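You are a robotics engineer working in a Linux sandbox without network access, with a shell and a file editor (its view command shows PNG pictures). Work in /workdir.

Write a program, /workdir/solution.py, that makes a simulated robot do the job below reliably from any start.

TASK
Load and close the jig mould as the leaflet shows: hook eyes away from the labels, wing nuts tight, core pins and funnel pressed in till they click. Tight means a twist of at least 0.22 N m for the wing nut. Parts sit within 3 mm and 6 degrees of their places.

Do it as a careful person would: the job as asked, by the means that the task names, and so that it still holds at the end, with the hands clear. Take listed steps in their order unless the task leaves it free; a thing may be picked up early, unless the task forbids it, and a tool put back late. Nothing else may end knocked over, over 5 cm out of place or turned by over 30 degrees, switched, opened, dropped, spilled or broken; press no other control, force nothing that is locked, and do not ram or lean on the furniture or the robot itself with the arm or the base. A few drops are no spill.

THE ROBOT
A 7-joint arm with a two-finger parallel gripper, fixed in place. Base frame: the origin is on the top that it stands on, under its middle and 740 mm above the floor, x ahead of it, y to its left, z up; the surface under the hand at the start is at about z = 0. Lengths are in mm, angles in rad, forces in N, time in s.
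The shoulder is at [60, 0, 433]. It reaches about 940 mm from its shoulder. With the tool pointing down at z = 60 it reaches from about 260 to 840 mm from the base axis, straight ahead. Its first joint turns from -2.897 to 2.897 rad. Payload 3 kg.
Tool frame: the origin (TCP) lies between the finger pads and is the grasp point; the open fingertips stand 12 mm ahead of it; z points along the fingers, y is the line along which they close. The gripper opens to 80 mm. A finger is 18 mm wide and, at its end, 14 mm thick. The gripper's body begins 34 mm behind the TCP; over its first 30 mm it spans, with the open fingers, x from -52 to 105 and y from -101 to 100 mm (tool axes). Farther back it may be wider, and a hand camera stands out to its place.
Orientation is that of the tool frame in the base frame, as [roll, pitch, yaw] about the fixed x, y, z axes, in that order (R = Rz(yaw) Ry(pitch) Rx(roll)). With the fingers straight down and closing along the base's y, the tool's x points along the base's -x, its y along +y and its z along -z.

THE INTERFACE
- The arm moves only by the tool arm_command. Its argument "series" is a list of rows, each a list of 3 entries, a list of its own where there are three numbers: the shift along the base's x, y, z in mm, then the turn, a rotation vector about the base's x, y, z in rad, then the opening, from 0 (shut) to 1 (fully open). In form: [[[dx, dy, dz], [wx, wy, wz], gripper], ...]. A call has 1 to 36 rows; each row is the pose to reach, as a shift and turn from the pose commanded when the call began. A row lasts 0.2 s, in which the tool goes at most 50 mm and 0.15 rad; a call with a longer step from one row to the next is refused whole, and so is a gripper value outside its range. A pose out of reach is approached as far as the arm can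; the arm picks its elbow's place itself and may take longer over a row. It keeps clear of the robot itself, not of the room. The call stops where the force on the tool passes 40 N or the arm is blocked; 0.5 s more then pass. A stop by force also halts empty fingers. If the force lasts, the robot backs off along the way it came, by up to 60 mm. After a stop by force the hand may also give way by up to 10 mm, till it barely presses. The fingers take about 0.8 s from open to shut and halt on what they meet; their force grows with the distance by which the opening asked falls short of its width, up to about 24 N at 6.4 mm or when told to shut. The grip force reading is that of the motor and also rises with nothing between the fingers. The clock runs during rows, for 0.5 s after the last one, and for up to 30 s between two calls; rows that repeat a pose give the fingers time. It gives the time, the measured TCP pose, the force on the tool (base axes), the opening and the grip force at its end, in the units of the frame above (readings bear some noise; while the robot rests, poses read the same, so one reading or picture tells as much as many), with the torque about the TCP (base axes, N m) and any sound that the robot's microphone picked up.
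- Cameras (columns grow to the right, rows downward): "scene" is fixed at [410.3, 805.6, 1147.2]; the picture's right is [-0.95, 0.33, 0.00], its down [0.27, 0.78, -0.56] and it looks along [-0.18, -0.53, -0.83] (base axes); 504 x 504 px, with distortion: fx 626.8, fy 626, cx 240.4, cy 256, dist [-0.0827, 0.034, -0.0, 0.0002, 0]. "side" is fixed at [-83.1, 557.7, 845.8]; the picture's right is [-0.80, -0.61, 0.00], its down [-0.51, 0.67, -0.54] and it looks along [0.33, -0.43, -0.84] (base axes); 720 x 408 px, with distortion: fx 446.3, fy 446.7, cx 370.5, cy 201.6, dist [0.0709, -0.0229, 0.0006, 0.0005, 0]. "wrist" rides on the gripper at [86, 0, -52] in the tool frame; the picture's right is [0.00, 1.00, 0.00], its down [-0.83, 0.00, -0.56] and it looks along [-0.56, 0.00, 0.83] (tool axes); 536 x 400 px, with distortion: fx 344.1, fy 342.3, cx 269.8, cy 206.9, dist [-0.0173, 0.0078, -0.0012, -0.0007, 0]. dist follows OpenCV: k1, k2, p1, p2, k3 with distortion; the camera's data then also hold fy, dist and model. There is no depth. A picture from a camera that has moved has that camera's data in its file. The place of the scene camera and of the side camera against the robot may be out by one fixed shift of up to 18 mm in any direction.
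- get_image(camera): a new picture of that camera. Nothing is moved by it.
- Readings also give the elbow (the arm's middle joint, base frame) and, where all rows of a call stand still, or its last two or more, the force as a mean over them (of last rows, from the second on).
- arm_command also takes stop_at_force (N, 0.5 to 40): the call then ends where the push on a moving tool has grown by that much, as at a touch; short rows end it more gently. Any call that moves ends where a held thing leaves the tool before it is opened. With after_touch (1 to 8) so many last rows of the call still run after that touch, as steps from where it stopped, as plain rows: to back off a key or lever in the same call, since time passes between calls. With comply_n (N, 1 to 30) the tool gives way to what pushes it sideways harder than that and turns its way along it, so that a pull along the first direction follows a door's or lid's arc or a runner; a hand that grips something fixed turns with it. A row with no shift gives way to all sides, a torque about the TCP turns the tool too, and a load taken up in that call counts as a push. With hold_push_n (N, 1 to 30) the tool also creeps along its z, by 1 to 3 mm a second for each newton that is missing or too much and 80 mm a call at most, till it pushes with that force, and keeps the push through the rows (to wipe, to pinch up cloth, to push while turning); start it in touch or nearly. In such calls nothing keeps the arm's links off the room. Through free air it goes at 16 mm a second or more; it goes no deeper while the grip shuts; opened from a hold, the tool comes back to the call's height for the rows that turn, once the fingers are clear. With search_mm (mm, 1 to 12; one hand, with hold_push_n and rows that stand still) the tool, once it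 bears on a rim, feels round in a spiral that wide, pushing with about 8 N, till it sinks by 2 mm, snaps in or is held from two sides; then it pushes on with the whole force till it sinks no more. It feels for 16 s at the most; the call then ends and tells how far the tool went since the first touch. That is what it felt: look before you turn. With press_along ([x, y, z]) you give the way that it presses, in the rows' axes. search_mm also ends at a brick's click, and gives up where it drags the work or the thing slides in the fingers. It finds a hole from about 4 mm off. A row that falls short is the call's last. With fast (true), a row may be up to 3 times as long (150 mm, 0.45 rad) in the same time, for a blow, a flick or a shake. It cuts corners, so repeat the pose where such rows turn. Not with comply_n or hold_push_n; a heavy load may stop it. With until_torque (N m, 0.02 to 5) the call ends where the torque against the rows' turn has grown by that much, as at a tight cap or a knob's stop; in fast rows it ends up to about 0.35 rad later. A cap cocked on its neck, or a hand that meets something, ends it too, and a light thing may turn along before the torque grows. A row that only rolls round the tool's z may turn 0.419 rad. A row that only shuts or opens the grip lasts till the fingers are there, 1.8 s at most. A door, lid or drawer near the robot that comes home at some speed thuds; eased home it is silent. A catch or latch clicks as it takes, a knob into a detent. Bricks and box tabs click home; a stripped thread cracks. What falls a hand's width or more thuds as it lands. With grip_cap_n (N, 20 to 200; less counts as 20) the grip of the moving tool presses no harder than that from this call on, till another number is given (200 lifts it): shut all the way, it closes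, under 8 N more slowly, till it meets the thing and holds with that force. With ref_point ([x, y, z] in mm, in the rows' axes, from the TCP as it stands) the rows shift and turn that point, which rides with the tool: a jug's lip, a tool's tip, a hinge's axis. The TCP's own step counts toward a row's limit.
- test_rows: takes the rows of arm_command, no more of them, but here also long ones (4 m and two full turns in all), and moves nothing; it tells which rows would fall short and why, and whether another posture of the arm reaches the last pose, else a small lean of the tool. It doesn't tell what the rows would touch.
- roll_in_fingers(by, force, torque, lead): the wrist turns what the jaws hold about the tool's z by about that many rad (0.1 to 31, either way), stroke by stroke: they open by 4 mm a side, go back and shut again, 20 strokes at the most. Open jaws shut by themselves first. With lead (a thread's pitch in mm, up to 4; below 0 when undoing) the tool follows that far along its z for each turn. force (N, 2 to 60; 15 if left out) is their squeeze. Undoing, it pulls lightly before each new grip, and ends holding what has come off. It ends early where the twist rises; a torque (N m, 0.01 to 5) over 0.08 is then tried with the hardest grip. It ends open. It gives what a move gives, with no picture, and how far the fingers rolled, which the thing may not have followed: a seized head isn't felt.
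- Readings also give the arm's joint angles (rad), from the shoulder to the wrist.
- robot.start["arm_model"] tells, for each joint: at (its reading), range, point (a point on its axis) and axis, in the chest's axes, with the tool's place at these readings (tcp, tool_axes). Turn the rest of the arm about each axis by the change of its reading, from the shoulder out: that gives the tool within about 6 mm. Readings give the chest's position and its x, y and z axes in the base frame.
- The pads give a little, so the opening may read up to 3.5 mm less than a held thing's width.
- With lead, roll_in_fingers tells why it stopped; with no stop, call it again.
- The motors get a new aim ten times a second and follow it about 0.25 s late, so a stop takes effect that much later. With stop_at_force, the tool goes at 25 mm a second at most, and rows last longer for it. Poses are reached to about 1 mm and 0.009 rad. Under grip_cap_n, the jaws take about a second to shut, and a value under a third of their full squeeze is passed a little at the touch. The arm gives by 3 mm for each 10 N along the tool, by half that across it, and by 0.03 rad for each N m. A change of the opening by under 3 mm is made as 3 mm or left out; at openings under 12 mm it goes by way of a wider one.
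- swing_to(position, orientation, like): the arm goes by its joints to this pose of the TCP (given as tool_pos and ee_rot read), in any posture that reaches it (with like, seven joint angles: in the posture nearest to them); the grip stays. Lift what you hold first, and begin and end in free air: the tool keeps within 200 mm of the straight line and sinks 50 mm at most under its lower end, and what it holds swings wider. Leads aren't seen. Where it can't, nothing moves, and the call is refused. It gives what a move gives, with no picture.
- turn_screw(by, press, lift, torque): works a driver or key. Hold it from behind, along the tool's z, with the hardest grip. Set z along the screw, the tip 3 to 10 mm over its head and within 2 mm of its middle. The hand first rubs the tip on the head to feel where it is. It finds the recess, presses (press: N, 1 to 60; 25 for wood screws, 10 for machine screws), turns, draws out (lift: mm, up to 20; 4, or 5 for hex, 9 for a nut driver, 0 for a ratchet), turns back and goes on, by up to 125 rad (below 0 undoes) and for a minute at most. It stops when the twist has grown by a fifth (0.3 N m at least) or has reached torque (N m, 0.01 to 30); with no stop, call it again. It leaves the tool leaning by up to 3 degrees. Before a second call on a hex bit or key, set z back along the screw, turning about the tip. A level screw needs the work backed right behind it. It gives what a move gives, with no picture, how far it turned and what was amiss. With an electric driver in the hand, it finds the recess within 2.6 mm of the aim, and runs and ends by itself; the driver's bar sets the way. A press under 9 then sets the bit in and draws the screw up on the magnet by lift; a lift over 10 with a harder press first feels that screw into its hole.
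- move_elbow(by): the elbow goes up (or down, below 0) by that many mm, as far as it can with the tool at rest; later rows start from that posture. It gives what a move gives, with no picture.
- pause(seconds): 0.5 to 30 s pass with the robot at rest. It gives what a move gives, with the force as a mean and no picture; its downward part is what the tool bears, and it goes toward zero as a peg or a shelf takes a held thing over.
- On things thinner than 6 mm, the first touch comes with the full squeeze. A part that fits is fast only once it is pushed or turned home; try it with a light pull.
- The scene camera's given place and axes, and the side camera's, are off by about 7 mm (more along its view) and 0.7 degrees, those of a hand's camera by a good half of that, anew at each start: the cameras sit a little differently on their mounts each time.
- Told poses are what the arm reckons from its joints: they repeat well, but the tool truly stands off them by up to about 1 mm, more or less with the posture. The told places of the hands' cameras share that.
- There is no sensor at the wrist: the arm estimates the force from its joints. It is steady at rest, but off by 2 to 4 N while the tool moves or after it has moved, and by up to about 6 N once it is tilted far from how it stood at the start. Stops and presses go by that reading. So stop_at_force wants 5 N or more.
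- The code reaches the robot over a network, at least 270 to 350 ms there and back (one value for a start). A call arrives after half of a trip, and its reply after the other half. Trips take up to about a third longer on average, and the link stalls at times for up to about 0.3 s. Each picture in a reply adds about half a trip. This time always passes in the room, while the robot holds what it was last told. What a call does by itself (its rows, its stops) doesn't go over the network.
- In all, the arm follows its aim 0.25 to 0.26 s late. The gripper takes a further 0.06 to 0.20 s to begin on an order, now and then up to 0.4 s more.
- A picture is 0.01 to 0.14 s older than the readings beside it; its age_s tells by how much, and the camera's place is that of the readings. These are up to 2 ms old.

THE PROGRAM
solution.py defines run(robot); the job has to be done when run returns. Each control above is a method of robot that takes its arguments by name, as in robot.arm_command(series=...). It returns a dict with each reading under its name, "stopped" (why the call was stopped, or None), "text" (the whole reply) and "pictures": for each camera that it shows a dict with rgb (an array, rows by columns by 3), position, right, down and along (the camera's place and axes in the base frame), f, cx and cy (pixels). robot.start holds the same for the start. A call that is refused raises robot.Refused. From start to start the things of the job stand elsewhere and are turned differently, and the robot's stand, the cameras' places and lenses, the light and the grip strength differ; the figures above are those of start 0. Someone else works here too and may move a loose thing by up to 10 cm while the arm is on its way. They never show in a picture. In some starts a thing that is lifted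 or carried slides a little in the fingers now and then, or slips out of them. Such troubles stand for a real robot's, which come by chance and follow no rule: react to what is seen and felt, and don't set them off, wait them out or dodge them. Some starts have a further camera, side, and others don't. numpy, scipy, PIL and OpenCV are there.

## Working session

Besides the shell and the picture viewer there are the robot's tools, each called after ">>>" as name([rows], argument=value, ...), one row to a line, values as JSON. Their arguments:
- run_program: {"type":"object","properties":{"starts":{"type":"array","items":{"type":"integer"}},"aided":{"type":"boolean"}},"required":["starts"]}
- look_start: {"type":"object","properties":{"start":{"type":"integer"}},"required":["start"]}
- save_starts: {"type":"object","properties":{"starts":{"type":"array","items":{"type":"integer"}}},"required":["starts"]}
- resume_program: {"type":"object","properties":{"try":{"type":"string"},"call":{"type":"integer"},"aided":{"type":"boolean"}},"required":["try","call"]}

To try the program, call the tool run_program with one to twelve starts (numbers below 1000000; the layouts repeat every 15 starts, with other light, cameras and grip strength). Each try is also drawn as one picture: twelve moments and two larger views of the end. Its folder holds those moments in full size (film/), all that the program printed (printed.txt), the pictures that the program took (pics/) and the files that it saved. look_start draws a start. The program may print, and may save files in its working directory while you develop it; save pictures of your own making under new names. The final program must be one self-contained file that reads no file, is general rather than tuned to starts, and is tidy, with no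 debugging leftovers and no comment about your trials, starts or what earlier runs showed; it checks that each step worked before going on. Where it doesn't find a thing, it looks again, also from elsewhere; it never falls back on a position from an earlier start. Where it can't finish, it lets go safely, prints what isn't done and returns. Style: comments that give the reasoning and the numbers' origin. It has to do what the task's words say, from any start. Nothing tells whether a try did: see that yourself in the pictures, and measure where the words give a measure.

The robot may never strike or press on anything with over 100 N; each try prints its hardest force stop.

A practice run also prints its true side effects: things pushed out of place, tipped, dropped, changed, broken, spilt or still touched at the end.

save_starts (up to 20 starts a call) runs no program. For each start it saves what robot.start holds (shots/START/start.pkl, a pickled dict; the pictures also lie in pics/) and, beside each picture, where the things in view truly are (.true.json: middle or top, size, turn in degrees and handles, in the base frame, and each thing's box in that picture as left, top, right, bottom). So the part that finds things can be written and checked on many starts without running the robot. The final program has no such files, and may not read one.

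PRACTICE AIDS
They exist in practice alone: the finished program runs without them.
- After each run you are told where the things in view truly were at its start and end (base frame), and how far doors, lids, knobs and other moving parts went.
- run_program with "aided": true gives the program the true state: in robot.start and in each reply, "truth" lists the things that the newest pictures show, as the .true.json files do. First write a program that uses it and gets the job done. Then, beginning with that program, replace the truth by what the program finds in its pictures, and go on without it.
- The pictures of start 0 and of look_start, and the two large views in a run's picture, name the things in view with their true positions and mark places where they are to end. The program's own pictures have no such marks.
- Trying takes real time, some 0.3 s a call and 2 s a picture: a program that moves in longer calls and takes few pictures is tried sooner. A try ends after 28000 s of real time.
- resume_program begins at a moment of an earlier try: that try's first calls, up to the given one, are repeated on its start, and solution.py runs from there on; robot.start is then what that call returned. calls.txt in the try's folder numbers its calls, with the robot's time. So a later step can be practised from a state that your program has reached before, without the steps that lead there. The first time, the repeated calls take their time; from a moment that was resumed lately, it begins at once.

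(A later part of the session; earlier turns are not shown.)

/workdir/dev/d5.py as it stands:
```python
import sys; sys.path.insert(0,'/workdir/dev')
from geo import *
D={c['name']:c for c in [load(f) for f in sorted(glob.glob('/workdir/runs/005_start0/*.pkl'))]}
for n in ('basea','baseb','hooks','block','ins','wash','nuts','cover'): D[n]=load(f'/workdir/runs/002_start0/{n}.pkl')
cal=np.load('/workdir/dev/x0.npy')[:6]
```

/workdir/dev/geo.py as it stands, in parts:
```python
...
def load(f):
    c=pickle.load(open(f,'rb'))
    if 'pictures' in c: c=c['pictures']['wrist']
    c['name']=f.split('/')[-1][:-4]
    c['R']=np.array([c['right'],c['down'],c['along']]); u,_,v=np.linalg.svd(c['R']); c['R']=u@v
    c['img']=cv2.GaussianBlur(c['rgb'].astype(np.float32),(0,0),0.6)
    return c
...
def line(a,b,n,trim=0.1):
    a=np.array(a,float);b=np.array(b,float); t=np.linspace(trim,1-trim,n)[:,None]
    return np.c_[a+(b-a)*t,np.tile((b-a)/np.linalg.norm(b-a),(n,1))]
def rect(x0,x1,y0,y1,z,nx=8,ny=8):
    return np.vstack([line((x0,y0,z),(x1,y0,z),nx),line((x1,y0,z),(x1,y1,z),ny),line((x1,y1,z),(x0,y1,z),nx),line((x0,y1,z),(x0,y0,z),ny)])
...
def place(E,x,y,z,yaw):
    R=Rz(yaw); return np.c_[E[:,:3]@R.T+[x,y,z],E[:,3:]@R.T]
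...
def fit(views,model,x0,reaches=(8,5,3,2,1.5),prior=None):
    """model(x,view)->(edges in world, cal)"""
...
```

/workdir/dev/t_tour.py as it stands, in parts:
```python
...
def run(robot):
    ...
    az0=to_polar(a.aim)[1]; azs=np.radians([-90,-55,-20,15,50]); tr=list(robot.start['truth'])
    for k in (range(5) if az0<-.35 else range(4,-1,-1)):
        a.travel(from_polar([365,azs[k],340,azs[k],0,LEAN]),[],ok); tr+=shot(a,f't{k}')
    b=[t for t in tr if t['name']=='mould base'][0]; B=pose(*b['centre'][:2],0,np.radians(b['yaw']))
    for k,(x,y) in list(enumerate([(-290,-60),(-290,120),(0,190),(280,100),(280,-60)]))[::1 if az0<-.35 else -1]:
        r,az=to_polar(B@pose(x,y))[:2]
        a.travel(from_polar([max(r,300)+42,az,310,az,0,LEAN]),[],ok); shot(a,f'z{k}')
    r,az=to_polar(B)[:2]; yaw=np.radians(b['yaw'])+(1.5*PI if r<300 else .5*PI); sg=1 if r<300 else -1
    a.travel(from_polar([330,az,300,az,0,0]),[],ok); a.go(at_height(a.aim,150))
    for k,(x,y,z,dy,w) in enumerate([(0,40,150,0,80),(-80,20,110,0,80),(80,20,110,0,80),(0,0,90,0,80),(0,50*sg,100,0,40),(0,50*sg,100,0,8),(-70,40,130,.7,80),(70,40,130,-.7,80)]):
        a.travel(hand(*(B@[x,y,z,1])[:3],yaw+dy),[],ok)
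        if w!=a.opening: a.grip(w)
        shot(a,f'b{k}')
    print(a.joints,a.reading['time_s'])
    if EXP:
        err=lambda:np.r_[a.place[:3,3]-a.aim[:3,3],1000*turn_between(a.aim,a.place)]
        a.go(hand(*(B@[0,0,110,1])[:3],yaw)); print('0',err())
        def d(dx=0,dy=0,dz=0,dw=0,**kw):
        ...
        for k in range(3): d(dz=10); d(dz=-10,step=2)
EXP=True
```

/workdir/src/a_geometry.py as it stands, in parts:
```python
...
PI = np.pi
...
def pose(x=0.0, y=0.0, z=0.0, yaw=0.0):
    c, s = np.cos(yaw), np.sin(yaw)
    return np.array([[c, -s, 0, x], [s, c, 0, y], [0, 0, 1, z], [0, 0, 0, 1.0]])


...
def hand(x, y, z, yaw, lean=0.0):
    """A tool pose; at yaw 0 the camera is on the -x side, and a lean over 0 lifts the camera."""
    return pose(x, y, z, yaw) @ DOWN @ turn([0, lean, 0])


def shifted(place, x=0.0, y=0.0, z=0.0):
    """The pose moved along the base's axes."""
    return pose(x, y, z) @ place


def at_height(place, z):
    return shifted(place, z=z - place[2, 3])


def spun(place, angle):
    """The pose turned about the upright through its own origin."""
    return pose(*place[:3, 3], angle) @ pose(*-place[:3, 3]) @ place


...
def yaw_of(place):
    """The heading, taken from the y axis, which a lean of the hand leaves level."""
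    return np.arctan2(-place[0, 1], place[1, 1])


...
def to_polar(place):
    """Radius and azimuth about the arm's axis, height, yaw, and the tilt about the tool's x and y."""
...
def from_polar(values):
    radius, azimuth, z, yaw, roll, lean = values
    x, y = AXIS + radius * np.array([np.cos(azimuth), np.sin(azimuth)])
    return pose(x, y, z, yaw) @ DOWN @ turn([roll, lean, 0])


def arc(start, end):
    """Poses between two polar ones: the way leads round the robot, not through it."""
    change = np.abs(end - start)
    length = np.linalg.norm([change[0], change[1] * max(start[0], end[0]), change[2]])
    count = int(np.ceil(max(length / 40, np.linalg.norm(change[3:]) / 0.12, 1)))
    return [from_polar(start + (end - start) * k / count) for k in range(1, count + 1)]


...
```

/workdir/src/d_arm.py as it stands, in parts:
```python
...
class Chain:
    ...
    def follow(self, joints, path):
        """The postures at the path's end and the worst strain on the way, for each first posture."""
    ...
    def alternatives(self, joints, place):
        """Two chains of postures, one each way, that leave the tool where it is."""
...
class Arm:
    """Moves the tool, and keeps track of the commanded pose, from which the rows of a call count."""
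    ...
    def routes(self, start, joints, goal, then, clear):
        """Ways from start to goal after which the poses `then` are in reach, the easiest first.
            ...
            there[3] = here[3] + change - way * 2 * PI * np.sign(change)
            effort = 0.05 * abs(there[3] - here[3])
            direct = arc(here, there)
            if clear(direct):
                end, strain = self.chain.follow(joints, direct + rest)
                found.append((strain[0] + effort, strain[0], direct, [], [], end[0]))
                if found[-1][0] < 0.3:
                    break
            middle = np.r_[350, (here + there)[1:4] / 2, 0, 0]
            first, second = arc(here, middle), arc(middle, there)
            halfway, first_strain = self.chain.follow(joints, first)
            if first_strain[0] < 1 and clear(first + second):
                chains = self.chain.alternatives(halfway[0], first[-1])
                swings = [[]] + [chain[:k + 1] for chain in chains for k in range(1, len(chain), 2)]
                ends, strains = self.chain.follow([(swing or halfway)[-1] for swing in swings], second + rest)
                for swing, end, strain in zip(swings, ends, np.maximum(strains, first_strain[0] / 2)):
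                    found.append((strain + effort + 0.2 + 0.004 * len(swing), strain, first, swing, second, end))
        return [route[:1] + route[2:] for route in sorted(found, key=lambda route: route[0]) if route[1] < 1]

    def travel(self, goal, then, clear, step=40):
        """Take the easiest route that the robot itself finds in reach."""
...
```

```bash
cd /workdir; python3 - <<'E'
s=open('src/d_arm.py').read()
a=s.index("            middle = np.r_[350"); b=s.index("        return [route[:1]")
s=s[:a]+'''            for radius in (350, 270):
                middle = np.r_[radius, (here + there)[1:4] / 2, 0, 0]
                first, second = arc(here, middle), arc(middle, there)
                halfway, first_strain = self.chain.follow(joints, first)
                if first_strain[0] >= 1 or not clear(first + second):
                    continue
                chains = self.chain.alternatives(halfway[0], first[-1])
                swings = [[]] + [chain[:k + 1] for chain in chains for k in range(1, len(chain), 2)]
                ends, strains = self.chain.follow([(swing or halfway)[-1] for swing in swings], second + rest)
                for swing, end, strain in zip(swings, ends, np.maximum(strains, first_strain[0])):
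                    found.append((strain + effort + 0.15 + 0.01 * len(swing), strain, first, swing, second, end))
'''+s[b:]
open('src/d_arm.py','w').write(s)
s=open('dev/t_tour.py').read()
s=s.replace("a.travel(from_polar([330,az,300,az,0,0]),[],ok); a.go(at_height(a.aim,150))","a.travel(from_polar([350,az,300,az,0,0]),[],ok); a.go(at_height(a.aim,115))").replace("(0,40,150,0,80)","(0,60,125,0,80)").replace("(-70,40,130,.7,80),(70,40,130,-.7,80)","(-70,40,120,.7,80),(70,40,120,-.7,80)")
open('dev/t_tour.py','w').write(s)
E
cat src/a_geometry.py src/d_arm.py dev/t_tour.py > solution.py
cat > dev/t2.py <<'E'
import sys,pickle,time,json,glob; sys.path.insert(0,'/workdir')
from solution import *
st=pickle.load(open('shots/15/start.pkl','rb'))
class R: start=st
a=Arm(R)
for L in map(int,sys.argv[1:]):
    TH={}
    for f in glob.glob(f'shots/{L}/pics/*.true.json'):
        for t in json.load(open(f))['things']: TH[(t['name'],tuple(t['centre'][:2]))]=t
    G=lambda n:[pose(*t['centre'][:2],0,np.radians(t['yaw'])) for t in TH.values() if n in t['name']]
    B=G('base')[0]; r,az=to_polar(B)[:2]; side=1.5*PI if r<300 else .5*PI
    T=from_polar([350,az,115,az,0,0]); q=a.chain.follow([az/2,.3,az/2,2.8,0,.1,0],[T]*5)[0][0]; out=[]
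    def go(P,z,tag,spin=False):
        global T,q
        goal=hand(*P[:2,3],110,yaw_of(P)+side); then=[at_height(goal,z)]
        if spin: then+=[spun(then[0],.55),spun(then[0],-.55)]
        r=a.routes(T,q,goal,then,lambda p:True)
        if not r: out.append(tag+':FAIL'); return
        c,f,s,sec,e=r[0]
        q=a.chain.follow(q,f)[0][0]
        if s: q=s[-1]
        if sec: q=a.chain.follow(q,sec)[0][0]
        T=goal; out.append(f"{tag}:{c:.2f}{'v%d'%len(s) if sec else ''}({q[4]:.1f},{q[2]:.1f})")
    go(B,60,'b')
    for k,P in enumerate(G('insert')): go(P,22,'I'); go(B@pose(k*48-72,-10),45,'b')
    for k,P in enumerate(G('hook')): go(P,28,'H'); go(B@pose(k*48-81,3),45,'b')
    for k,P in enumerate(G('dowel')): go(P,44,'D'); go(B@pose(k*226-113,24),60,'b')
    for P in G('cover'): go(P,25,'C'); go(B@pose(0,-10),60,'b')
    for k,P in enumerate(G('nut')): go(pose(*P[:2,3],0,yaw_of(B)),14,'N'); go(B@pose(k*226-113,-20),70,'b',True)
    print(L,' '.join(out))
E
time python3 dev/t2.py 0 3 6 9 13
```

```text
0 b:0.31v2(-2.4,0.1) I:0.17v0(-0.9,0.3) b:0.17v0(-2.3,-0.0) I:0.23v6(-0.8,0.4) b:0.19v2(-2.3,0.2) I:0.03(-0.6,0.4) b:0.21v2(-2.4,0.2) I:0.03(-1.8,0.4) b:0.24(-2.6,0.1) H:0.19v2(-2.4,-0.0) b:0.03(-1.9,0.6) H:0.02(-2.3,-0.1) b:0.16(-2.0,0.6) H:0.09(-2.1,-0.4) b:0.24v8(-2.4,0.1) H:0.19v2(-2.5,-0.3) b:0.06(-2.3,0.2) D:0.19(-2.0,-0.7) b:0.13(-1.7,-0.3) D:0.21v6(-0.9,0.2) b:0.17v2(-2.2,0.2) C:0.00(-1.1,0.4) b:0.09(-2.3,0.3) N:0.01(-1.0,0.5) b:0.00(-1.9,0.2) N:0.04(-0.8,0.5) b:0.37v6(-2.4,0.3)
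3 b:0.32v4(-2.1,0.0) I:0.02(-1.5,0.4) b:0.01(-1.7,0.1) I:0.02(-0.9,0.5) b:0.01(-2.1,-0.0) I:0.02(-0.7,0.4) b:0.16v0(-2.3,0.0) I:0.02(-0.9,0.2) b:0.17v0(-2.4,0.1) H:0.38v14(-2.5,0.2) b:0.05(-1.7,0.9) H:0.02(-2.2,0.1) b:0.03(-1.8,0.9) H:0.02(-1.8,0.1) b:0.14(-1.9,0.9) H:0.09(-1.4,0.2) b:0.27(-2.0,0.8) D:0.04(-1.3,0.6) b:0.02(-1.5,0.8) D:0.02(-1.2,0.6) b:0.06(-1.9,0.6) C:0.04(-1.2,0.8) b:0.08(-1.9,0.7) N:0.22(-1.1,0.8) b:0.01(-1.6,0.8) N:0.32(-1.1,0.8) b:0.28v4(-2.4,0.2)
6 b:0.05(-0.3,0.0) I:0.90v12(2.6,-0.3) b:0.23(1.3,-0.2) I:0.03(1.0,-0.4) b:0.02(1.1,-0.3) I:0.20v2(1.3,0.1) b:0.03(1.0,-0.5) I:0.00(1.8,-0.1) b:0.00(0.9,-0.5) H:0.07(0.7,-0.5) b:0.01(1.3,-0.2) H:0.13(0.7,-0.5) b:0.01(1.1,-0.3) H:0.23(0.7,-0.5) b:0.03(1.0,-0.4) H:0.40(0.6,-0.5) b:0.08(0.9,-0.5) D:0.35(0.7,-0.6) b:0.08(1.4,-0.1) D:0.46(0.7,-0.6) b:0.12(0.8,-0.5) C:0.03(0.7,-0.5) b:0.00(1.0,-0.3) N:0.00(2.2,0.1) b:0.00(1.7,-0.4) N:0.00(2.2,-0.1) b:0.00(0.8,-0.5)
9 b:0.35v2(2.5,-0.1) I:0.42v2(2.6,0.2) b:0.16(2.3,-0.3) I:0.67v8(2.2,0.6) b:0.08(2.4,-0.2) I:0.13(2.6,0.4) b:0.09(2.3,-0.3) I:0.54v6(2.6,-0.1) b:0.29(2.0,-0.7) H:0.32v8(2.2,-0.3) b:0.30v14(2.3,-0.2) H:0.12(1.8,-1.0) b:0.18(2.3,-0.3) H:0.09(1.7,-1.0) b:0.17(2.2,-0.4) H:0.11(1.6,-1.0) b:0.12(2.0,-0.6) D:0.07(1.1,-0.7) b:0.36v0(2.1,-0.2) D:0.26v2(1.2,-0.8) b:0.00(1.8,-0.7) C:0.31v14(2.3,0.5) b:0.05(2.5,-0.1) N:0.58v0(2.7,0.3) b:0.39v2(2.4,-0.2) N:FAIL b:0.15(1.9,-0.7)
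13 b:0.32v4(-2.1,0.0) I:0.04(-1.0,0.5) b:0.03(-1.7,-0.2) I:0.01(-0.7,0.4) b:0.17v2(-2.0,-0.0) I:0.01(-0.8,0.4) b:0.01(-2.3,0.1) I:0.01(-1.2,0.3) b:0.03(-2.5,0.0) H:0.19v2(-2.4,-0.0) b:0.01(-1.6,0.4) H:0.01(-2.3,-0.1) b:0.01(-1.8,0.4) H:0.01(-2.1,-0.3) b:0.02(-1.9,0.5) H:0.16v0(-1.4,-0.1) b:0.11(-2.0,0.5) D:0.02(-1.0,0.5) b:0.02(-1.4,0.6) D:0.02(-0.9,0.5) b:0.02(-2.0,0.3) C:0.01(-1.2,0.5) b:0.01(-2.0,0.4) N:0.12(-1.1,0.8) b:0.00(-1.6,0.5) N:0.37(-0.9,0.7) b:0.15(-2.3,0.3)
real	0m12.572s
user	0m12.605s
sys	0m0.059s
```

```bash
cd /workdir; python3 - <<'E'
s=open('src/d_arm.py').read()
s=s.replace("        return [route[:1] + route[2:] for route in sorted(found, key=lambda route: route[0]) if route[1] < 1]",
"""        # The last joint's range is lopsided: with the fifth wound the other way, little of it is left.
        found.sort(key=lambda route: route[0] + 0.2 * max(0, route[-1][4] - 0.5))
        return [route[:1] + route[2:] for route in found if route[1] < 1]""")
open('src/d_arm.py','w').write(s)
E
cat src/a_geometry.py src/d_arm.py dev/t_tour.py > solution.py; python3 dev/t2.py 9 7 1
```

```text
9 b:0.37v4(-2.4,0.2) I:0.06(-1.8,0.9) b:0.23(-2.3,0.4) I:0.03(-1.1,0.4) b:0.09(-2.4,0.2) I:0.03(-1.2,0.5) b:0.08(-2.5,0.1) I:0.31v10(-2.4,0.2) b:0.21v2(-2.4,0.0) H:0.25v4(-2.5,0.1) b:0.23v0(-2.2,0.3) H:0.22v4(-2.5,-0.2) b:0.23v6(-2.4,0.2) H:0.19v2(-2.4,-0.3) b:0.14(-2.2,0.4) H:0.21v4(-2.3,-0.5) b:0.01(-2.2,0.2) D:0.00(-0.7,0.3) b:0.17v2(-2.1,0.3) D:0.04(-0.7,0.4) b:0.16v0(-2.0,-0.2) C:0.01(-1.0,0.2) b:0.20v0(-2.4,0.2) N:0.03(-1.1,0.7) b:0.13(-2.3,0.3) N:0.04(-0.8,0.5) b:0.03(-2.3,-0.0)
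7 b:0.05(-0.3,0.0) I:1.07v12(2.7,-0.3) b:0.40v4(0.4,0.1) I:0.02(0.5,-0.0) b:0.01(0.4,-0.0) I:0.26(0.7,0.3) b:0.12(0.4,-0.1) I:0.29v12(-2.2,0.0) b:0.02(-0.7,0.3) H:0.06(-0.7,0.5) b:0.19v2(-1.3,0.3) H:0.13(-0.8,0.6) b:0.02(-1.1,0.3) H:0.22(-0.7,0.6) b:0.04(-1.0,0.4) H:0.36(-0.7,0.6) b:0.08(-0.9,0.5) D:0.25(-0.8,0.6) b:0.06(-1.4,0.2) D:0.41(-0.7,0.6) b:0.11(-0.8,0.5) C:0.03(-0.9,0.5) b:0.01(-1.0,0.4) N:0.42v24(2.4,-0.2) b:0.00(1.7,-0.8) N:0.01(1.3,-0.4) b:0.02(1.1,-0.8)
1 b:0.31v2(-2.4,0.1) I:0.02(-1.9,0.5) b:0.01(-2.1,0.1) I:0.01(-0.8,0.3) b:0.18v0(-2.3,0.2) I:0.01(-0.9,0.5) b:0.05(-2.5,0.2) I:0.00(-1.5,0.3) b:0.23v0(-2.5,0.2) H:0.48v8(-2.5,0.1) b:0.24(-1.9,1.0) H:0.19(-2.1,0.1) b:0.25v2(-2.1,0.4) H:0.18v0(-2.5,-0.3) b:0.25v6(-2.3,0.2) H:0.21v0(-2.5,-0.3) b:0.21(-2.2,0.4) D:0.01(-1.1,0.1) b:0.00(-1.7,0.2) D:0.00(-0.9,0.2) b:0.00(-2.2,0.1) C:0.00(-1.2,0.2) b:0.07(-2.3,0.3) N:0.06(-0.8,0.5) b:0.00(-2.0,0.1) N:0.04(-0.7,0.4) b:0.38v4(-2.4,0.2)
```

>>> run_program(starts=[15], aided=true)

```text
start 15: the program ran to its end; ended at 107 s after 94 calls; force stops 0; side effects: none; picture: runs/029_start15/film.png
truly, at the start (base frame, mm): mould base middle [245.0, 65.0, 32.0], turned -90.0 degrees; cavity insert middle [176.0, 350.0, 9.0], turned -70.0 degrees; heavy jig hook middle [206.0, -156.0, 19.0], turned -107.0 degrees; cavity insert middle [388.0, 281.0, 9.0], turned -69.0 degrees; heavy jig hook middle [192.0, -202.0, 19.0], turned -107.0 degrees; cavity insert middle [433.0, 347.0, 9.0], turned -102.0 degrees; heavy jig hook middle [178.0, -248.0, 19.0], turned -107.0 degrees; cavity insert middle [162.0, 242.0, 9.0], turned -67.0 degrees; heavy jig hook middle [165.0, -294.0, 19.0], turned -107.0 degrees; dowel pin middle [358.0, -174.0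, 27.0], turned -85.0 degrees; dowel pin middle [361.0, -222.0, 27.0], turned -85.0 degrees; mould cover middle [421.0, 62.0, 16.0], turned -87.0 degrees; thick washer middle [190.0, 421.0, 4.0], turned -96.0 degrees; thick washer middle [256.0, 437.0, 4.0], turned -118.0 degrees; wing nut middle [314.0, 334.0, 11.0], turned -49.0 degrees; wing nut middle [335.0, 413.0, 11.0], turned -106.0 degrees
truly, at the end (base frame, mm): mould base middle [245.0, 65.0, 32.0], turned -90.0 degrees; cavity insert middle [176.0, 350.0, 9.0], turned -70.0 degrees; heavy jig hook middle [206.0, -156.0, 19.0], turned -107.0 degrees; cavity insert middle [388.0, 281.0, 9.0], turned -69.0 degrees; heavy jig hook middle [192.0, -202.0, 19.0], turned -107.0 degrees; cavity insert middle [433.0, 347.0, 9.0], turned -102.0 degrees; heavy jig hook middle [178.0, -248.0, 19.0], turned -107.0 degrees; cavity insert middle [162.0, 242.0, 9.0], turned -67.0 degrees; heavy jig hook middle [165.0, -294.0, 19.0], turned -107.0 degrees; dowel pin middle [358.0, -174.0, 27.0], turned -85.0 degrees; dowel pin middle [361.0, -222.0, 27.0], turned -85.0 degrees; mould cover middle [421.0, 62.0, 16.0], turned -87.0 degrees; thick washer middle [190.0, 421.0, 4.0], turned -96.0 degrees; thick washer middle [256.0, 437.0, 4.0], turned -118.0 degrees; wing nut middle [314.0, 334.0, 11.0], turned -49.0 degrees; wing nut middle [335.0, 413.0, 11.0], turned -106.0 degrees
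0, 0, 0) mv [ 0.2 -0.3  0. ] [ 2.  2. -4.] err [0.  0.  0.4] [ 0. -3.  0.]
(0.3, 0, 0, 0) mv [0.1 0.  0. ] [0. 0. 0.] err [-0.2  0.   0.4] [ 0. -3.  0.]
(0.3, 0, 0, 0) mv [0.8 0.3 0. ] [0. 0. 0.] err [0.3 0.3 0.4] [ 0. -3.  0.]
(0.3, 0, 0, 0) mv [ 0.  -0.1  0. ] [0. 0. 0.] err [-0.   0.2  0.4] [ 0. -3.  0.]
(0.6, 0, 0, 0) mv [ 1.4 -0.5  0. ] [0. 0. 0.] err [ 0.8 -0.3  0.4] [ 1. -3.  0.]
(-0.6, 0, 0, 0) mv [-1.  -0.2  0. ] [-1. -1. -0.] err [ 0.4 -0.5  0.4] [-0. -4. -0.]
(1, 0, 0, 0) mv [ 1.1  0.2 -0.1] [0. 0. 0.] err [ 0.5 -0.3  0.3] [-0. -4. -0.]
(-1.2, 0, 0, 0) mv [-1.3 -0.4  0. ] [0. 0. 0.] err [ 0.4 -0.7  0.3] [-0. -4. -0.]
(0, 0.3, 0, 0) mv [-0.1  1.2 -0.1] [0. 0. 0.] err [0.3 0.2 0.2] [-0. -4. -0.]
(0, 0.3, 0, 0) mv [0. 0. 0.] [0. 0. 0.] err [ 0.3 -0.1  0.2] [-0. -4. -0.]
(0, -0.6, 0, 0) mv [0. 0. 0.] [0. 0. 0.] err [0.3 0.5 0.2] [-0. -4. -0.]
(0, 1.2, 0, 0) mv [-0.3  0.9  0. ] [0. 0. 0.] err [-0.   0.2  0.2] [-0. -4. -0.]
(0, 0, -3, 0) mv [-0.1 -0.2 -3.3] [0. 0. 0.] err [-0.1  0.  -0.1] [-0. -4. -0.]
(0, 0, -3, 0) mv [ 0.1  0.1 -3. ] [0. 0. 0.] err [-0.   0.1 -0.1] [-0. -4. -0.]
(0, 0, -3, 0) mv [-0.1  0.  -2.3] [0. 0. 0.] err [-0.1  0.1  0.6] [-0. -4. -0.]
(0.3, 0, -3, 0) mv [ 0.3 -0.1 -3.6] [0. 0. 0.] err [-0.1  0.   0. ] [-0. -4. -0.]
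(0, 0.3, -3, 0) mv [ 0.6  0.2 -3.3] [1. 1. 0.] err [ 0.5 -0.1 -0.3] [ 1. -3.  0.]
(-0.5, 0.5, -3, 0) mv [-1.2  0.7 -2.1] [0. 0. 0.] err [-0.2  0.1  0.6] [ 1. -3.  0.]
(0, 0, 0, 0.003) mv [ 0.1 -0.1  0. ] [0. 0. 0.] err [-0.1  0.   0.6] [ 1. -3. -3.]
(0, 0, 0, 0.003) mv [ 0.   0.  -0.1] [ 0. -0.  9.] err [-0.1  0.   0.5] [ 1. -3.  3.]
(0, 0, 0, 0.006) mv [0. 0. 0.] [0. 0. 0.] err [-0.1  0.   0.5] [ 1. -3. -3.]
(0, 0, 0, -0.01) mv [0.1 0.1 0. ] [-1. -1. -9.] err [-0.   0.1  0.5] [-1. -4. -2.]
(0, 0, 2, 0.003) mv [-0.2  0.   1.5] [0. 0. 0.] err [-0.2  0.1  0. ] [-1. -4. -5.]
(0, 0, 2, 0.003) mv [ 0.1 -0.1  2.1] [1. 0. 9.] err [-0.1  0.   0.1] [ 1. -4.  1.]
(0, 0, 2, -0.006) mv [0.1 0.1 1.6] [-0. -0. -9.] err [-0.   0.1 -0.3] [ 1. -4. -2.]
(0, 0, 10, 0) mv [ 0.6  0.6 10.1] [-1.  1. -0.] err [ 0.6  0.7 -0.2] [-0. -3. -2.]
(0, 0, -10, 0) mv [ -0.2  -0.3 -10. ] [0. 0. 0.] err [ 0.4  0.4 -0.2] [-0. -3. -2.]
(0, 0, 10, 0) mv [0.  0.2 9.9] [0. 0. 0.] err [ 0.4  0.6 -0.3] [-0. -3. -2.]
(0, 0, -10, 0) mv [ 0.1 -0.6 -9.8] [0. 0. 0.] err [ 0.5  0.  -0.1] [-0. -3. -2.]
(0, 0, 10, 0) mv [-0.4 -0.1 10.2] [0. 0. 0.] err [ 0.1 -0.1  0.1] [-0. -3. -2.]
(0, 0, -10, 0) mv [  0.2  -0.1 -10.1] [0. 0. 0.] err [ 0.3 -0.2  0. ] [-0. -3. -2.]
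```

```bash
cd /workdir; cat $(ls -d runs/* | tail -1)/printed.txt | cut -c1-170
```

```text
[-0.35  0.3  -0.02  2.84 -2.08 -0.01 -0.74] 69.3
0 [-0.2   0.3   0.4  -1.58 -5.    4.  ]
(0, 0, 0, 0) mv [ 0.2 -0.3  0. ] [ 2.  2. -4.] err [0.  0.  0.4] [ 0. -3.  0.]
(0.3, 0, 0, 0) mv [0.1 0.  0. ] [0. 0. 0.] err [-0.2  0.   0.4] [ 0. -3.  0.]
(0.3, 0, 0, 0) mv [0.8 0.3 0. ] [0. 0. 0.] err [0.3 0.3 0.4] [ 0. -3.  0.]
(0.3, 0, 0, 0) mv [ 0.  -0.1  0. ] [0. 0. 0.] err [-0.   0.2  0.4] [ 0. -3.  0.]
(0.6, 0, 0, 0) mv [ 1.4 -0.5  0. ] [0. 0. 0.] err [ 0.8 -0.3  0.4] [ 1. -3.  0.]
(-0.6, 0, 0, 0) mv [-1.  -0.2  0. ] [-1. -1. -0.] err [ 0.4 -0.5  0.4] [-0. -4. -0.]
(1, 0, 0, 0) mv [ 1.1  0.2 -0.1] [0. 0. 0.] err [ 0.5 -0.3  0.3] [-0. -4. -0.]
(-1.2, 0, 0, 0) mv [-1.3 -0.4  0. ] [0. 0. 0.] err [ 0.4 -0.7  0.3] [-0. -4. -0.]
(0, 0.3, 0, 0) mv [-0.1  1.2 -0.1] [0. 0. 0.] err [0.3 0.2 0.2] [-0. -4. -0.]
(0, 0.3, 0, 0) mv [0. 0. 0.] [0. 0. 0.] err [ 0.3 -0.1  0.2] [-0. -4. -0.]
(0, -0.6, 0, 0) mv [0. 0. 0.] [0. 0. 0.] err [0.3 0.5 0.2] [-0. -4. -0.]
(0, 1.2, 0, 0) mv [-0.3  0.9  0. ] [0. 0. 0.] err [-0.   0.2  0.2] [-0. -4. -0.]
(0, 0, -3, 0) mv [-0.1 -0.2 -3.3] [0. 0. 0.] err [-0.1  0.  -0.1] [-0. -4. -0.]
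(0, 0, -3, 0) mv [ 0.1  0.1 -3. ] [0. 0. 0.] err [-0.   0.1 -0.1] [-0. -4. -0.]
(0, 0, -3, 0) mv [-0.1  0.  -2.3] [0. 0. 0.] err [-0.1  0.1  0.6] [-0. -4. -0.]
(0.3, 0, -3, 0) mv [ 0.3 -0.1 -3.6] [0. 0. 0.] err [-0.1  0.   0. ] [-0. -4. -0.]
(0, 0.3, -3, 0) mv [ 0.6  0.2 -3.3] [1. 1. 0.] err [ 0.5 -0.1 -0.3] [ 1. -3.  0.]
(-0.5, 0.5, -3, 0) mv [-1.2  0.7 -2.1] [0. 0. 0.] err [-0.2  0.1  0.6] [ 1. -3.  0.]
(0, 0, 0, 0.003) mv [ 0.1 -0.1  0. ] [0. 0. 0.] err [-0.1  0.   0.6] [ 1. -3. -3.]
(0, 0, 0, 0.003) mv [ 0.   0.  -0.1] [ 0. -0.  9.] err [-0.1  0.   0.5] [ 1. -3.  3.]
(0, 0, 0, 0.006) mv [0. 0. 0.] [0. 0. 0.] err [-0.1  0.   0.5] [ 1. -3. -3.]
(0, 0, 0, -0.01) mv [0.1 0.1 0. ] [-1. -1. -9.] err [-0.   0.1  0.5] [-1. -4. -2.]
(0, 0, 2, 0.003) mv [-0.2  0.   1.5] [0. 0. 0.] err [-0.2  0.1  0. ] [-1. -4. -5.]
(0, 0, 2, 0.003) mv [ 0.1 -0.1  2.1] [1. 0. 9.] err [-0.1  0.   0.1] [ 1. -4.  1.]
(0, 0, 2, -0.006) mv [0.1 0.1 1.6] [-0. -0. -9.] err [-0.   0.1 -0.3] [ 1. -4. -2.]
(0, 0, 10, 0) mv [ 0.6  0.6 10.1] [-1.  1. -0.] err [ 0.6  0.7 -0.2] [-0. -3. -2.]
(0, 0, -10, 0) mv [ -0.2  -0.3 -10. ] [0. 0. 0.] err [ 0.4  0.4 -0.2] [-0. -3. -2.]
(0, 0, 10, 0) mv [0.  0.2 9.9] [0. 0. 0.] err [ 0.4  0.6 -0.3] [-0. -3. -2.]
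(0, 0, -10, 0) mv [ 0.1 -0.6 -9.8] [0. 0. 0.] err [ 0.5  0.  -0.1] [-0. -3. -2.]
(0, 0, 10, 0) mv [-0.4 -0.1 10.2] [0. 0. 0.] err [ 0.1 -0.1  0.1] [-0. -3. -2.]
(0, 0, -10, 0) mv [  0.2  -0.1 -10.1] [0. 0. 0.] err [ 0.3 -0.2  0. ] [-0. -3. -2.]
```

```bash
cd /workdir; grep -n get_image runs/029*/calls.txt | tail -1; cat > dev/t_prec.py <<'E'
import pickle
def run(robot):
    st=pickle.load(open('/workdir/shots/15/start.pkl','rb')) if 'arm_model' not in robot.start else None
    if st: robot.start['arm_model']=st['arm_model']
    a=Arm(robot); a.go(hand(265,65,95,PI)); n=[0]
    def shot(tag):
        r=robot.get_image(camera='wrist'); c=r['pictures']['wrist']
        c.update(tool_pos=a.reading['tool_pos'],ee_rot=a.reading['ee_rot'],q=a.joints,width=a.width,aim=a.aim,tag=tag)
        pickle.dump(c,open('m%02d.pkl'%n[0],'wb')); n[0]+=1
    def d(dx=0,dy=0,dz=0,dw=0,**kw):
        a.go(spun(shifted(a.aim,dx,dy,dz),dw),**kw); shot((dx,dy,dz,dw))
    d();d()
    for x in (.3,.3,.3,.3,-.6,1.3,-1.6): d(x)
    for y in (.3,.3,.3,1.4): d(0,y)
    for x,y in((0,0),(.25,0),(.25,0),(.25,0),(0,.25),(0,.25),(0,.25)): d(x,y,-2.2,step=1.5)
    for w in (.003,.003,.003,.013,-.016): d(dw=w)
    for w in (.002,.002,.002): d(0,0,2,w)
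    for w in (.002,.004,.006):
        T=a.aim; a.go(spun(shifted(T,5,5,5),.05)); a.go(spun(shifted(T,.3,.3),w)); shot(('back',w))
E
cat src/a_geometry.py src/d_arm.py dev/t_prec.py > solution.py
```

```text
62:62 69.6 s get_image
```

>>> resume_program(try="029_start15", call=63, aided=true)

```text
start 15: the program ran to its end; ended at 123 s after 66 calls; force stops 0; side effects: none; picture: runs/030_start15/film.png
truly, at the start (base frame, mm): mould base middle [245.0, 65.0, 32.0], turned -90.0 degrees; cavity insert middle [176.0, 350.0, 9.0], turned -70.0 degrees; heavy jig hook middle [206.0, -156.0, 19.0], turned -107.0 degrees; cavity insert middle [388.0, 281.0, 9.0], turned -69.0 degrees; heavy jig hook middle [192.0, -202.0, 19.0], turned -107.0 degrees; cavity insert middle [433.0, 347.0, 9.0], turned -102.0 degrees; heavy jig hook middle [178.0, -248.0, 19.0], turned -107.0 degrees; cavity insert middle [162.0, 242.0, 9.0], turned -67.0 degrees; heavy jig hook middle [165.0, -294.0, 19.0], turned -107.0 degrees; dowel pin middle [358.0, -174.0, 27.0], turned -85.0 degrees; dowel pin middle [361.0, -222.0, 27.0], turned -85.0 degrees; mould cover middle [421.0, 62.0, 16.0], turned -87.0 degrees; thick washer middle [190.0, 421.0, 4.0], turned -96.0 degrees; thick washer middle [256.0, 437.0, 4.0], turned -118.0 degrees; wing nut middle [314.0, 334.0, 11.0], turned -49.0 degrees; wing nut middle [335.0, 413.0, 11.0], turned -106.0 degrees
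truly, at the end (base frame, mm): mould base middle [245.0, 65.0, 32.0], turned -90.0 degrees; cavity insert middle [176.0, 350.0, 9.0], turned -70.0 degrees; heavy jig hook middle [206.0, -156.0, 19.0], turned -107.0 degrees; cavity insert middle [388.0, 281.0, 9.0], turned -69.0 degrees; heavy jig hook middle [192.0, -202.0, 19.0], turned -107.0 degrees; cavity insert middle [433.0, 347.0, 9.0], turned -102.0 degrees; heavy jig hook middle [178.0, -248.0, 19.0], turned -107.0 degrees; cavity insert middle [162.0, 242.0, 9.0], turned -67.0 degrees; heavy jig hook middle [165.0, -294.0, 19.0], turned -107.0 degrees; dowel pin middle [358.0, -174.0, 27.0], turned -85.0 degrees; dowel pin middle [361.0, -222.0, 27.0], turned -85.0 degrees; mould cover middle [421.0, 62.0, 16.0], turned -87.0 degrees; thick washer middle [190.0, 421.0, 4.0], turned -96.0 degrees; thick washer middle [256.0, 437.0, 4.0], turned -118.0 degrees; wing nut middle [314.0, 334.0, 11.0], turned -49.0 degrees; wing nut middle [335.0, 413.0, 11.0], turned -106.0 degrees
```

```bash
cd /workdir; ls runs | tail -4; ls runs/030*/ | head -50 | tr '\n' ' '; ls src; cat dev/fit2.py | head -40; cat dev/fit5.py; cat dev/leaf.py | head -30
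```

```text
026_start15
028_start15
029_start15
030_start15
calls.txt film film.png m00.pkl m01.pkl m02.pkl m03.pkl m04.pkl m05.pkl m06.pkl m07.pkl m08.pkl m09.pkl m10.pkl m11.pkl m12.pkl m13.pkl m14.pkl m15.pkl m16.pkl m17.pkl m18.pkl m19.pkl m20.pkl m21.pkl m22.pkl m23.pkl m24.pkl m25.pkl m26.pkl m27.pkl m28.pkl m29.pkl m30.pkl pics printed.txt solution.py a_geometry.py
d_arm.py
import sys; sys.path.insert(0,'/workdir/dev')
from d5 import *
r=np.radians
ims=[]
def sil(c,x,y,z0,z1,rad,n=5):
    p=campose(c,cal)[1]; d=np.array([x,y])-p[:2]; L=np.linalg.norm(d); d/=L; s=rad/L; out=[]
    for sg in(-1,1):
        o=rad*(-s*d+sg*np.sqrt(1-s*s)*np.array([-d[1],d[0]])); out.append(line((x+o[0],y+o[1],z0),(x+o[0],y+o[1],z1),n))
    return np.vstack(out)
def facing(c,E,x,y,sg=1):
    p=campose(c,cal)[1]; return E[sg*((E[:,:2]-[x,y])*(p[:2]-E[:,:2])).sum(1)>0]
def run(name,names,f,x0,reaches=(6,4,3,2,1.5),show=2,k=4,sd=None):
    V=[D[n] for n in names]; n0=len(x0)
    for i,c in enumerate(V): c['i']=i
    def model(x,c): return f(x[:n0],c),cal+np.r_[x[n0+3*c['i']:n0+3*c['i']+3],0,0,0]
    x=fit(V,model,np.r_[x0,np.zeros(3*len(V))],reaches,prior=lambda x:np.r_[x[n0:]*1.0,(x[:n0]-x0)*0.05])
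    print(name,x[:n0])
    for c in V[:show]: ims.append(draw(c,*model(x,c),k))
    return x[:n0]
if __name__=='__main__':
  def cover(x,c):
    E=[rect(-130,130,-x[4],x[4],0,16,6)]+[circle(s*x[5],x[6],0,x[7]) for s in(-1,1)]+[circle(s*x[8],x[9],0,x[10]) for s in(-1,1)]+[circle((k-1.5)*48+x[11],x[12],0,x[13],10) for k in range(4)]+[circle(x[14],x[15],x[16],x[17]),circle(x[14],x[15],x[16],x[18])]
    return place(np.vstack(E),x[0],x[1],x[2],r(x[3]))
  run('cover',['cv2','cv0','cv1','cv3','cover'],cover,[421,62,12,-87,38,113,24,6.5,113,-18,5,-4,22,2.2,0,-6,20,15,6],k=3)
  def ins(x,c):
    w,L,a,b,rw,r0,r1,py,pr,pz=x[4:]
    E=[line((-w,L,0),(w,L,0),8),line((-w,-L,0),(w,-L,0),8)]+[line((s*w,y0,0),(s*w,y1,0),8) for s in(-1,1) for y0,y1 in((-L,a),(b,L))]+[line((s*rw,y0,0),(s*rw,y1,0),6) for s in(-1,1) for y0,y1 in((r0,a),(b,r1))]
    E+=[line((-rw,y,0),(rw,y,0),6) for y in(r0,r1)]+[line((s*rw,y,0),(s*w,y,0),2,0.35) for s in(-1,1) for y in(a,b)]+[circle(0,py,pz,pr)]
    return place(np.vstack(E),x[0],x[1],x[2],r(x[3]))
  run('ins',['in0','in1','in2','in3','in4','ins'],ins,[388,281,18,-69,16,36,-3,15,11.5,-31.5,29,-20,6,0],(4,3,2,1.5),4)
  run('ins',['ws2','wash','pl0','pl1'],ins,[176,350,18,-70,16,36,-3,15,11.5,-31.5,29,-20,6,0],(4,3,2,1.5),1)
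  def wash(x,c): return np.vstack([circle(x[0],x[1],x[2],x[3]),circle(x[0],x[1],x[2],x[4])])
  run('washer',['ws0','ws1','ws2','wash'],wash,[190,421,8,10.5,4.5],(4,3,2,1.5),3)
  def stud(x,c): return np.vstack([circle(x[0],x[1],x[2],x[3]),sil(c,x[0],x[1],28,45,x[4]),sil(c,x[0],x[1],50,61,x[5])])
  run('stud',['b20','b21','b30','basea','pl0'],stud,[227,178,63,3.5,3.8,4],(4,3,2,1.5),4,6)
  run('stud',['b00','b01','b32','baseb'],stud,[227,-48,63,3.5,3.8,4],(4,3,2,1.5),3,6)
  tile(ims,'/workdir/view/m1.png')
import sys; sys.path.insert(0,'/workdir/dev')
from fit2 import *
for f in glob.glob('/workdir/runs/007_start0/*.pkl'):
    c=load(f); D[c['name']]=c
def ins(x,c):
    w,L,a,b,rw,r0,r1,py,pr,pz=16,36,-3,15,11.7,-31.8,29.2,-20,5.7,0
    E=[line((-w,L,0),(w,L,0),8),line((-w,-L,0),(w,-L,0),8)]+[line((s*w,y0,0),(s*w,y1,0),8) for s in(-1,1) for y0,y1 in((-L,a),(b,L))]+[line((s*rw,y0,0),(s*rw,y1,0),6) for s in(-1,1) for y0,y1 in((r0,a),(b,r1))]
    E+=[line((-rw,y,0),(rw,y,0),6) for y in(r0,r1)]+[line((s*rw,y,0),(s*w,y,0),2,0.35) for s in(-1,1) for y in(a,b)]+[circle(0,py,pz,pr)]
    return place(np.vstack(E),x[0],x[1],x[2],r(x[3]))
run('blue',['i1g','i2g','i1f'],ins,[245,88.5,39.5,-90],(4,3,2,1.5),0)
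run('yellow',['i2g','i2f'],ins,[245,40.5,39.5,-90],(4,3,2,1.5),0)
# pocket floor
def pk(x,c):
    E=[]
    for k in (0,3):
        xx=(k-1.5)*48; s=np.sign(xx)
        E+=[line((xx-16.65,-36.6,x[3]),(xx+16.65,-36.6,x[3]),8),line((xx+s*16.65,-36.6,x[3]),(xx+s*16.65,36.6,x[3]),8),rect(xx-16.65,xx+16.65,-36.6,36.6,0,4,8)]
    return place(np.vstack(E),x[0],x[1],x[2],r(-90.05))
run('pocket',['b11','b10','b12','b31'],pk,[245.2,64.5,25.9,-5],(4,3,2,1.5),2,3)
tile(ims,'/workdir/view/m1.png')
import sys; sys.path.insert(0,'/workdir/dev')
from d5 import *
from scipy.optimize import minimize
V=[D[n] for n in ('cv0','cv1','cv2','cv3')]
def tex(c,x,U,W):
    x0,yaw,tilt=x; u=np.array([np.cos(yaw),np.sin(yaw),0]); n=np.array([-u[1],u[0],0]); v=n*np.sin(tilt)+[0,0,np.cos(tilt)]
    P=np.array([x0,65,0])+U[...,None]*u+W[...,None]*v
    uv=proj(c,P,cal).astype(np.float32); g=cv2.remap(cv2.GaussianBlur(c['img'].mean(2),(0,0),1.5),uv[...,0],uv[...,1],cv2.INTER_LINEAR)
    ok=(uv[...,0]>0)&(uv[...,0]<535)&(uv[...,1]>0)&(uv[...,1]<399)&~((uv[...,1]>298)&((uv[...,0]<145)|(uv[...,0]>395)))
    return g,ok
U,W=np.meshgrid(np.arange(-150,150,1.5),np.arange(8,120,1.5))
def cost(x):
    T=[tex(c,x,U,W) for c in V]; s=0
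    for i in range(4):
        for j in range(i):
            m=T[i][1]&T[j][1]
            if m.sum()>300: s-=np.corrcoef(T[i][0][m],T[j][0][m])[0,1]
    return s
best=min(((cost([x,np.radians(y),np.radians(t)]),x,y,t) for x in range(484,505,4) for y in (-92,-89,-86) for t in range(10,50,5)))
print(best)
s=minimize(lambda z:cost([z[0],*np.radians(z[1:])]),best[1:],method='Nelder-Mead'); print(s.x,s.fun)
x=[s.x[0],*np.radians(s.x[1:])]
import json
c=pickle.load(open('/workdir/shots/0/start.pkl','rb'))['pictures']['side']; c['R']=np.array([c['right'],c['down'],c['along']]); c['dist']=np.array(c['dist'])
u=np.array([np.cos(x[1]),np.sin(x[1]),0]); n=np.array([-u[1],u[0],0]); v=n*np.sin(x[2])+[0,0,np.cos(x[2])]; N=np.cross(u,v); o=np.array([x[0],65,0])
for uv in [((1794-1656)/1.15,(568-469)/1.15),((1914-1656)/1.15,(706-469)/1.15),((2080-1656)/1.15,(575-469)/1.15)]:
    p,d=ray(c,[uv],np.zeros(6)); X=p+d[0]*((o-p)@N)/(d[0]@N); print(X,(X-o)@u,(X-o)@v)
```

```bash
cd /workdir; cat > dev/t3.py <<'E'
import sys; sys.path.insert(0,'/workdir/dev')
from geo import *
import io,contextlib
M=np.eye(4); M[:3,:3]=np.array([[0,1,0],[-.8282,0,-.5605],[-.5605,0,.8282]]).T; M[:3,3]=[86.1,0,-51.8]
E=np.vstack([rect(xx-16.65,xx+16.65,-36.6,36.6,0,6,12) for xx in(-72,-24,24,72)]+[rect(xx-17.9,xx+17.9,-50.5,-39.3,0,8,3) for xx in(-72,-24,24,72)]+[line((-130,52,0),(130,52,0),30)])
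x=None; ref=None
for f in sorted(glob.glob('runs/030*/m*.pkl')):
    c=load(f); C=c['aim']@M; told=c['position'].copy(); c['R']=C[:3,:3].T; c['position']=C[:3,3]
    piv=c['aim'][:3,3]
    def model(x,c):
        W=place(E,245,65,26,-np.pi/2); R=Rot.from_rotvec(x[3:]/1000).as_matrix()
        return np.c_[(W[:,:3]-piv-x[:3])@R+piv,W[:,3:]@R],np.zeros(6)
    with contextlib.redirect_stdout(io.StringIO()): x=fit([c],model,np.zeros(6) if x is None else x,(14,10,7,5,3,2,1.5) if x is None else (5,3,2,1.5,1.5))
    if ref is None: ref=x.copy()
    print(str(c['tag']).ljust(22),'aim',c['aim'][:3,3],'%.0f'%(1000*np.arctan2(c['aim'][0,1],-c['aim'][1,1])),'true-aim',(x-ref)[:3],(x-ref)[3:].round(1),'read-aim',(np.array(c['tool_pos'])-piv).round(1))
E
python3 dev/t3.py
```

```text
(0, 0, 0, 0)           aim [265.  65.  95.] -0 true-aim [0. 0. 0.] [0. 0. 0.] read-aim [ 0.9 -0.9 -0.3]
(0, 0, 0, 0)           aim [265.  65.  95.] -0 true-aim [ 0.01  0.   -0.02] [0.1 0.5 0. ] read-aim [ 0.9 -0.9 -0.3]
(0.3, 0, 0, 0)         aim [265.3  65.   95. ] -0 true-aim [-0.26  0.01 -0.01] [-0.1  0.7  0. ] read-aim [ 0.6 -0.9 -0.3]
(0.3, 0, 0, 0)         aim [265.6  65.   95. ] -0 true-aim [ 0.13  0.46 -0.03] [-0.3 -0.9  1.8] read-aim [ 1.  -0.3 -0.4]
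(0.3, 0, 0, 0)         aim [265.9  65.   95. ] -0 true-aim [-0.17  0.49 -0.02] [-0.7 -1.3  2.1] read-aim [ 0.7 -0.3 -0.4]
(0.3, 0, 0, 0)         aim [266.2  65.   95. ] -0 true-aim [-0.47  0.49 -0.02] [-0.7 -1.2  2.3] read-aim [ 0.4 -0.3 -0.4]
(-0.6, 0, 0, 0)        aim [265.6  65.   95. ] -0 true-aim [ 0.12  0.49 -0.03] [-0.6 -1.2  2. ] read-aim [ 1.  -0.3 -0.4]
(1.3, 0, 0, 0)         aim [266.9  65.   95. ] -0 true-aim [-0.2   0.71 -0.1 ] [ 0.2 -0.6  0.5] read-aim [ 0.8 -0.3 -0.5]
(-1.6, 0, 0, 0)        aim [265.3  65.   95. ] -0 true-aim [-0.51  0.19 -0.06] [-0.4 -4.  -0.7] read-aim [ 1.  -0.7 -0.5]
(0, 0.3, 0, 0)         aim [265.3  65.3  95. ] -0 true-aim [-0.54 -0.09 -0.02] [-0.4 -4.7 -0.9] read-aim [ 1.  -1.  -0.5]
(0, 0.3, 0, 0)         aim [265.3  65.6  95. ] -0 true-aim [-0.36  0.64 -0.2 ] [-0.6  0.8  0.3] read-aim [ 0.6 -0.2 -0.4]
(0, 0.3, 0, 0)         aim [265.3  65.9  95. ] -0 true-aim [-0.36  0.35 -0.2 ] [-0.7  0.6  0.5] read-aim [ 0.7 -0.5 -0.4]
(0, 1.4, 0, 0)         aim [265.3  67.3  95. ] -0 true-aim [-0.33  0.71 -0.21] [-0.6  0.9  0.5] read-aim [ 0.5 -0.3 -0.6]
(0, 0, -2.2, 0)        aim [265.3  67.3  92.8] -0 true-aim [-0.51  0.67 -0.15] [-0.3 -0.6  2.2] read-aim [ 0.6 -0.3 -0.6]
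(0.25, 0, -2.2, 0)     aim [265.55  67.3   90.6 ] -0 true-aim [-0.69  0.66  0.37] [-0.7 -0.5  0.4] read-aim [ 0.1 -0.4 -0.1]
(0.25, 0, -2.2, 0)     aim [265.8  67.3  88.4] -0 true-aim [-0.11  0.94 -0.54] [-0.8 -0.4  0.9] read-aim [ 0.9 -0.1 -0.8]
(0.25, 0, -2.2, 0)     aim [266.05  67.3   86.2 ] -0 true-aim [-0.51  1.    0.05] [-1.  -0.9  2. ] read-aim [ 0.8  0.2 -0.3]
(0, 0.25, -2.2, 0)     aim [266.05  67.55  84.  ] -0 true-aim [-0.73  0.67  0.05] [ 0.2 -1.5 -1. ] read-aim [ 0.6 -0.5 -0.6]
(0, 0.25, -2.2, 0)     aim [266.05  67.8   81.8 ] -0 true-aim [-0.72  0.49  0.31] [-0.1 -3.3  1.6] read-aim [ 0.3 -0.3 -0.1]
(0, 0.25, -2.2, 0)     aim [266.05  68.05  79.6 ] -0 true-aim [-0.3   0.03 -0.05] [-0.1 -0.2  0. ] read-aim [ 0.6 -0.6 -0.3]
(0, 0, 0, 0.003)       aim [266.05  68.05  79.6 ] 3 true-aim [-0.33  0.07 -0.02] [-0.2 -0.8 -2.9] read-aim [ 0.6 -0.5 -0.3]
(0, 0, 0, 0.003)       aim [266.05  68.05  79.6 ] 6 true-aim [-0.35  0.07 -0.02] [-0.1 -1.1 -5.9] read-aim [ 0.6 -0.5 -0.3]
(0, 0, 0, 0.003)       aim [266.05  68.05  79.6 ] 9 true-aim [-0.54  0.    0.03] [ 5.8  0.8 -1.9] read-aim [ 0.4 -0.5 -0.2]
(0, 0, 0, 0.013)       aim [266.05  68.05  79.6 ] 22 true-aim [-0.59 -0.06  0.04] [ 5.9 -0.3 -7.4] read-aim [ 0.6 -0.5 -0.2]
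(0, 0, 0, -0.016)      aim [266.05  68.05  79.6 ] 6 true-aim [-0.53  0.02 -0.01] [5.6 1.3 1.2] read-aim [ 0.6 -0.6 -0.3]
(0, 0, 2, 0.002)       aim [266.05  68.05  81.6 ] 8 true-aim [-0.74  0.09 -0.01] [ 5.1 -1.5 -0.4] read-aim [ 0.6 -0.8 -0.2]
(0, 0, 2, 0.002)       aim [266.05  68.05  83.6 ] 10 true-aim [-0.58  0.16 -0.1 ] [ 4.7  1.3 -2.1] read-aim [ 0.4 -0.8 -0.5]
(0, 0, 2, 0.002)       aim [266.05  68.05  85.6 ] 12 true-aim [-0.64  0.16 -0.11] [ 4.7 -0.1 -3.7] read-aim [ 0.2 -0.8 -0.3]
('back', 0.002)        aim [266.35  68.35  85.6 ] 14 true-aim [-0.73  0.11 -0.38] [ 5.4 -0.3 -1.2] read-aim [ 0.6 -0.9 -0.4]
('back', 0.004)        aim [266.65  68.65  85.6 ] 18 true-aim [0.11 0.18 0.12] [ 5.3  1.4 -1.6] read-aim [ 1.  -0.6 -0.1]
('back', 0.006)        aim [266.95  68.95  85.6 ] 24 true-aim [-0.24  0.04  0.2 ] [ 5.7  1.4 -0.7] read-aim [ 0.6 -0.8 -0.1]
```

```bash
cd /workdir; sed -i 's/^EXP=True/EXP=False/' dev/t_tour.py; cat src/a_geometry.py src/d_arm.py dev/t_tour.py > solution.py
```

```text
(no output)
```

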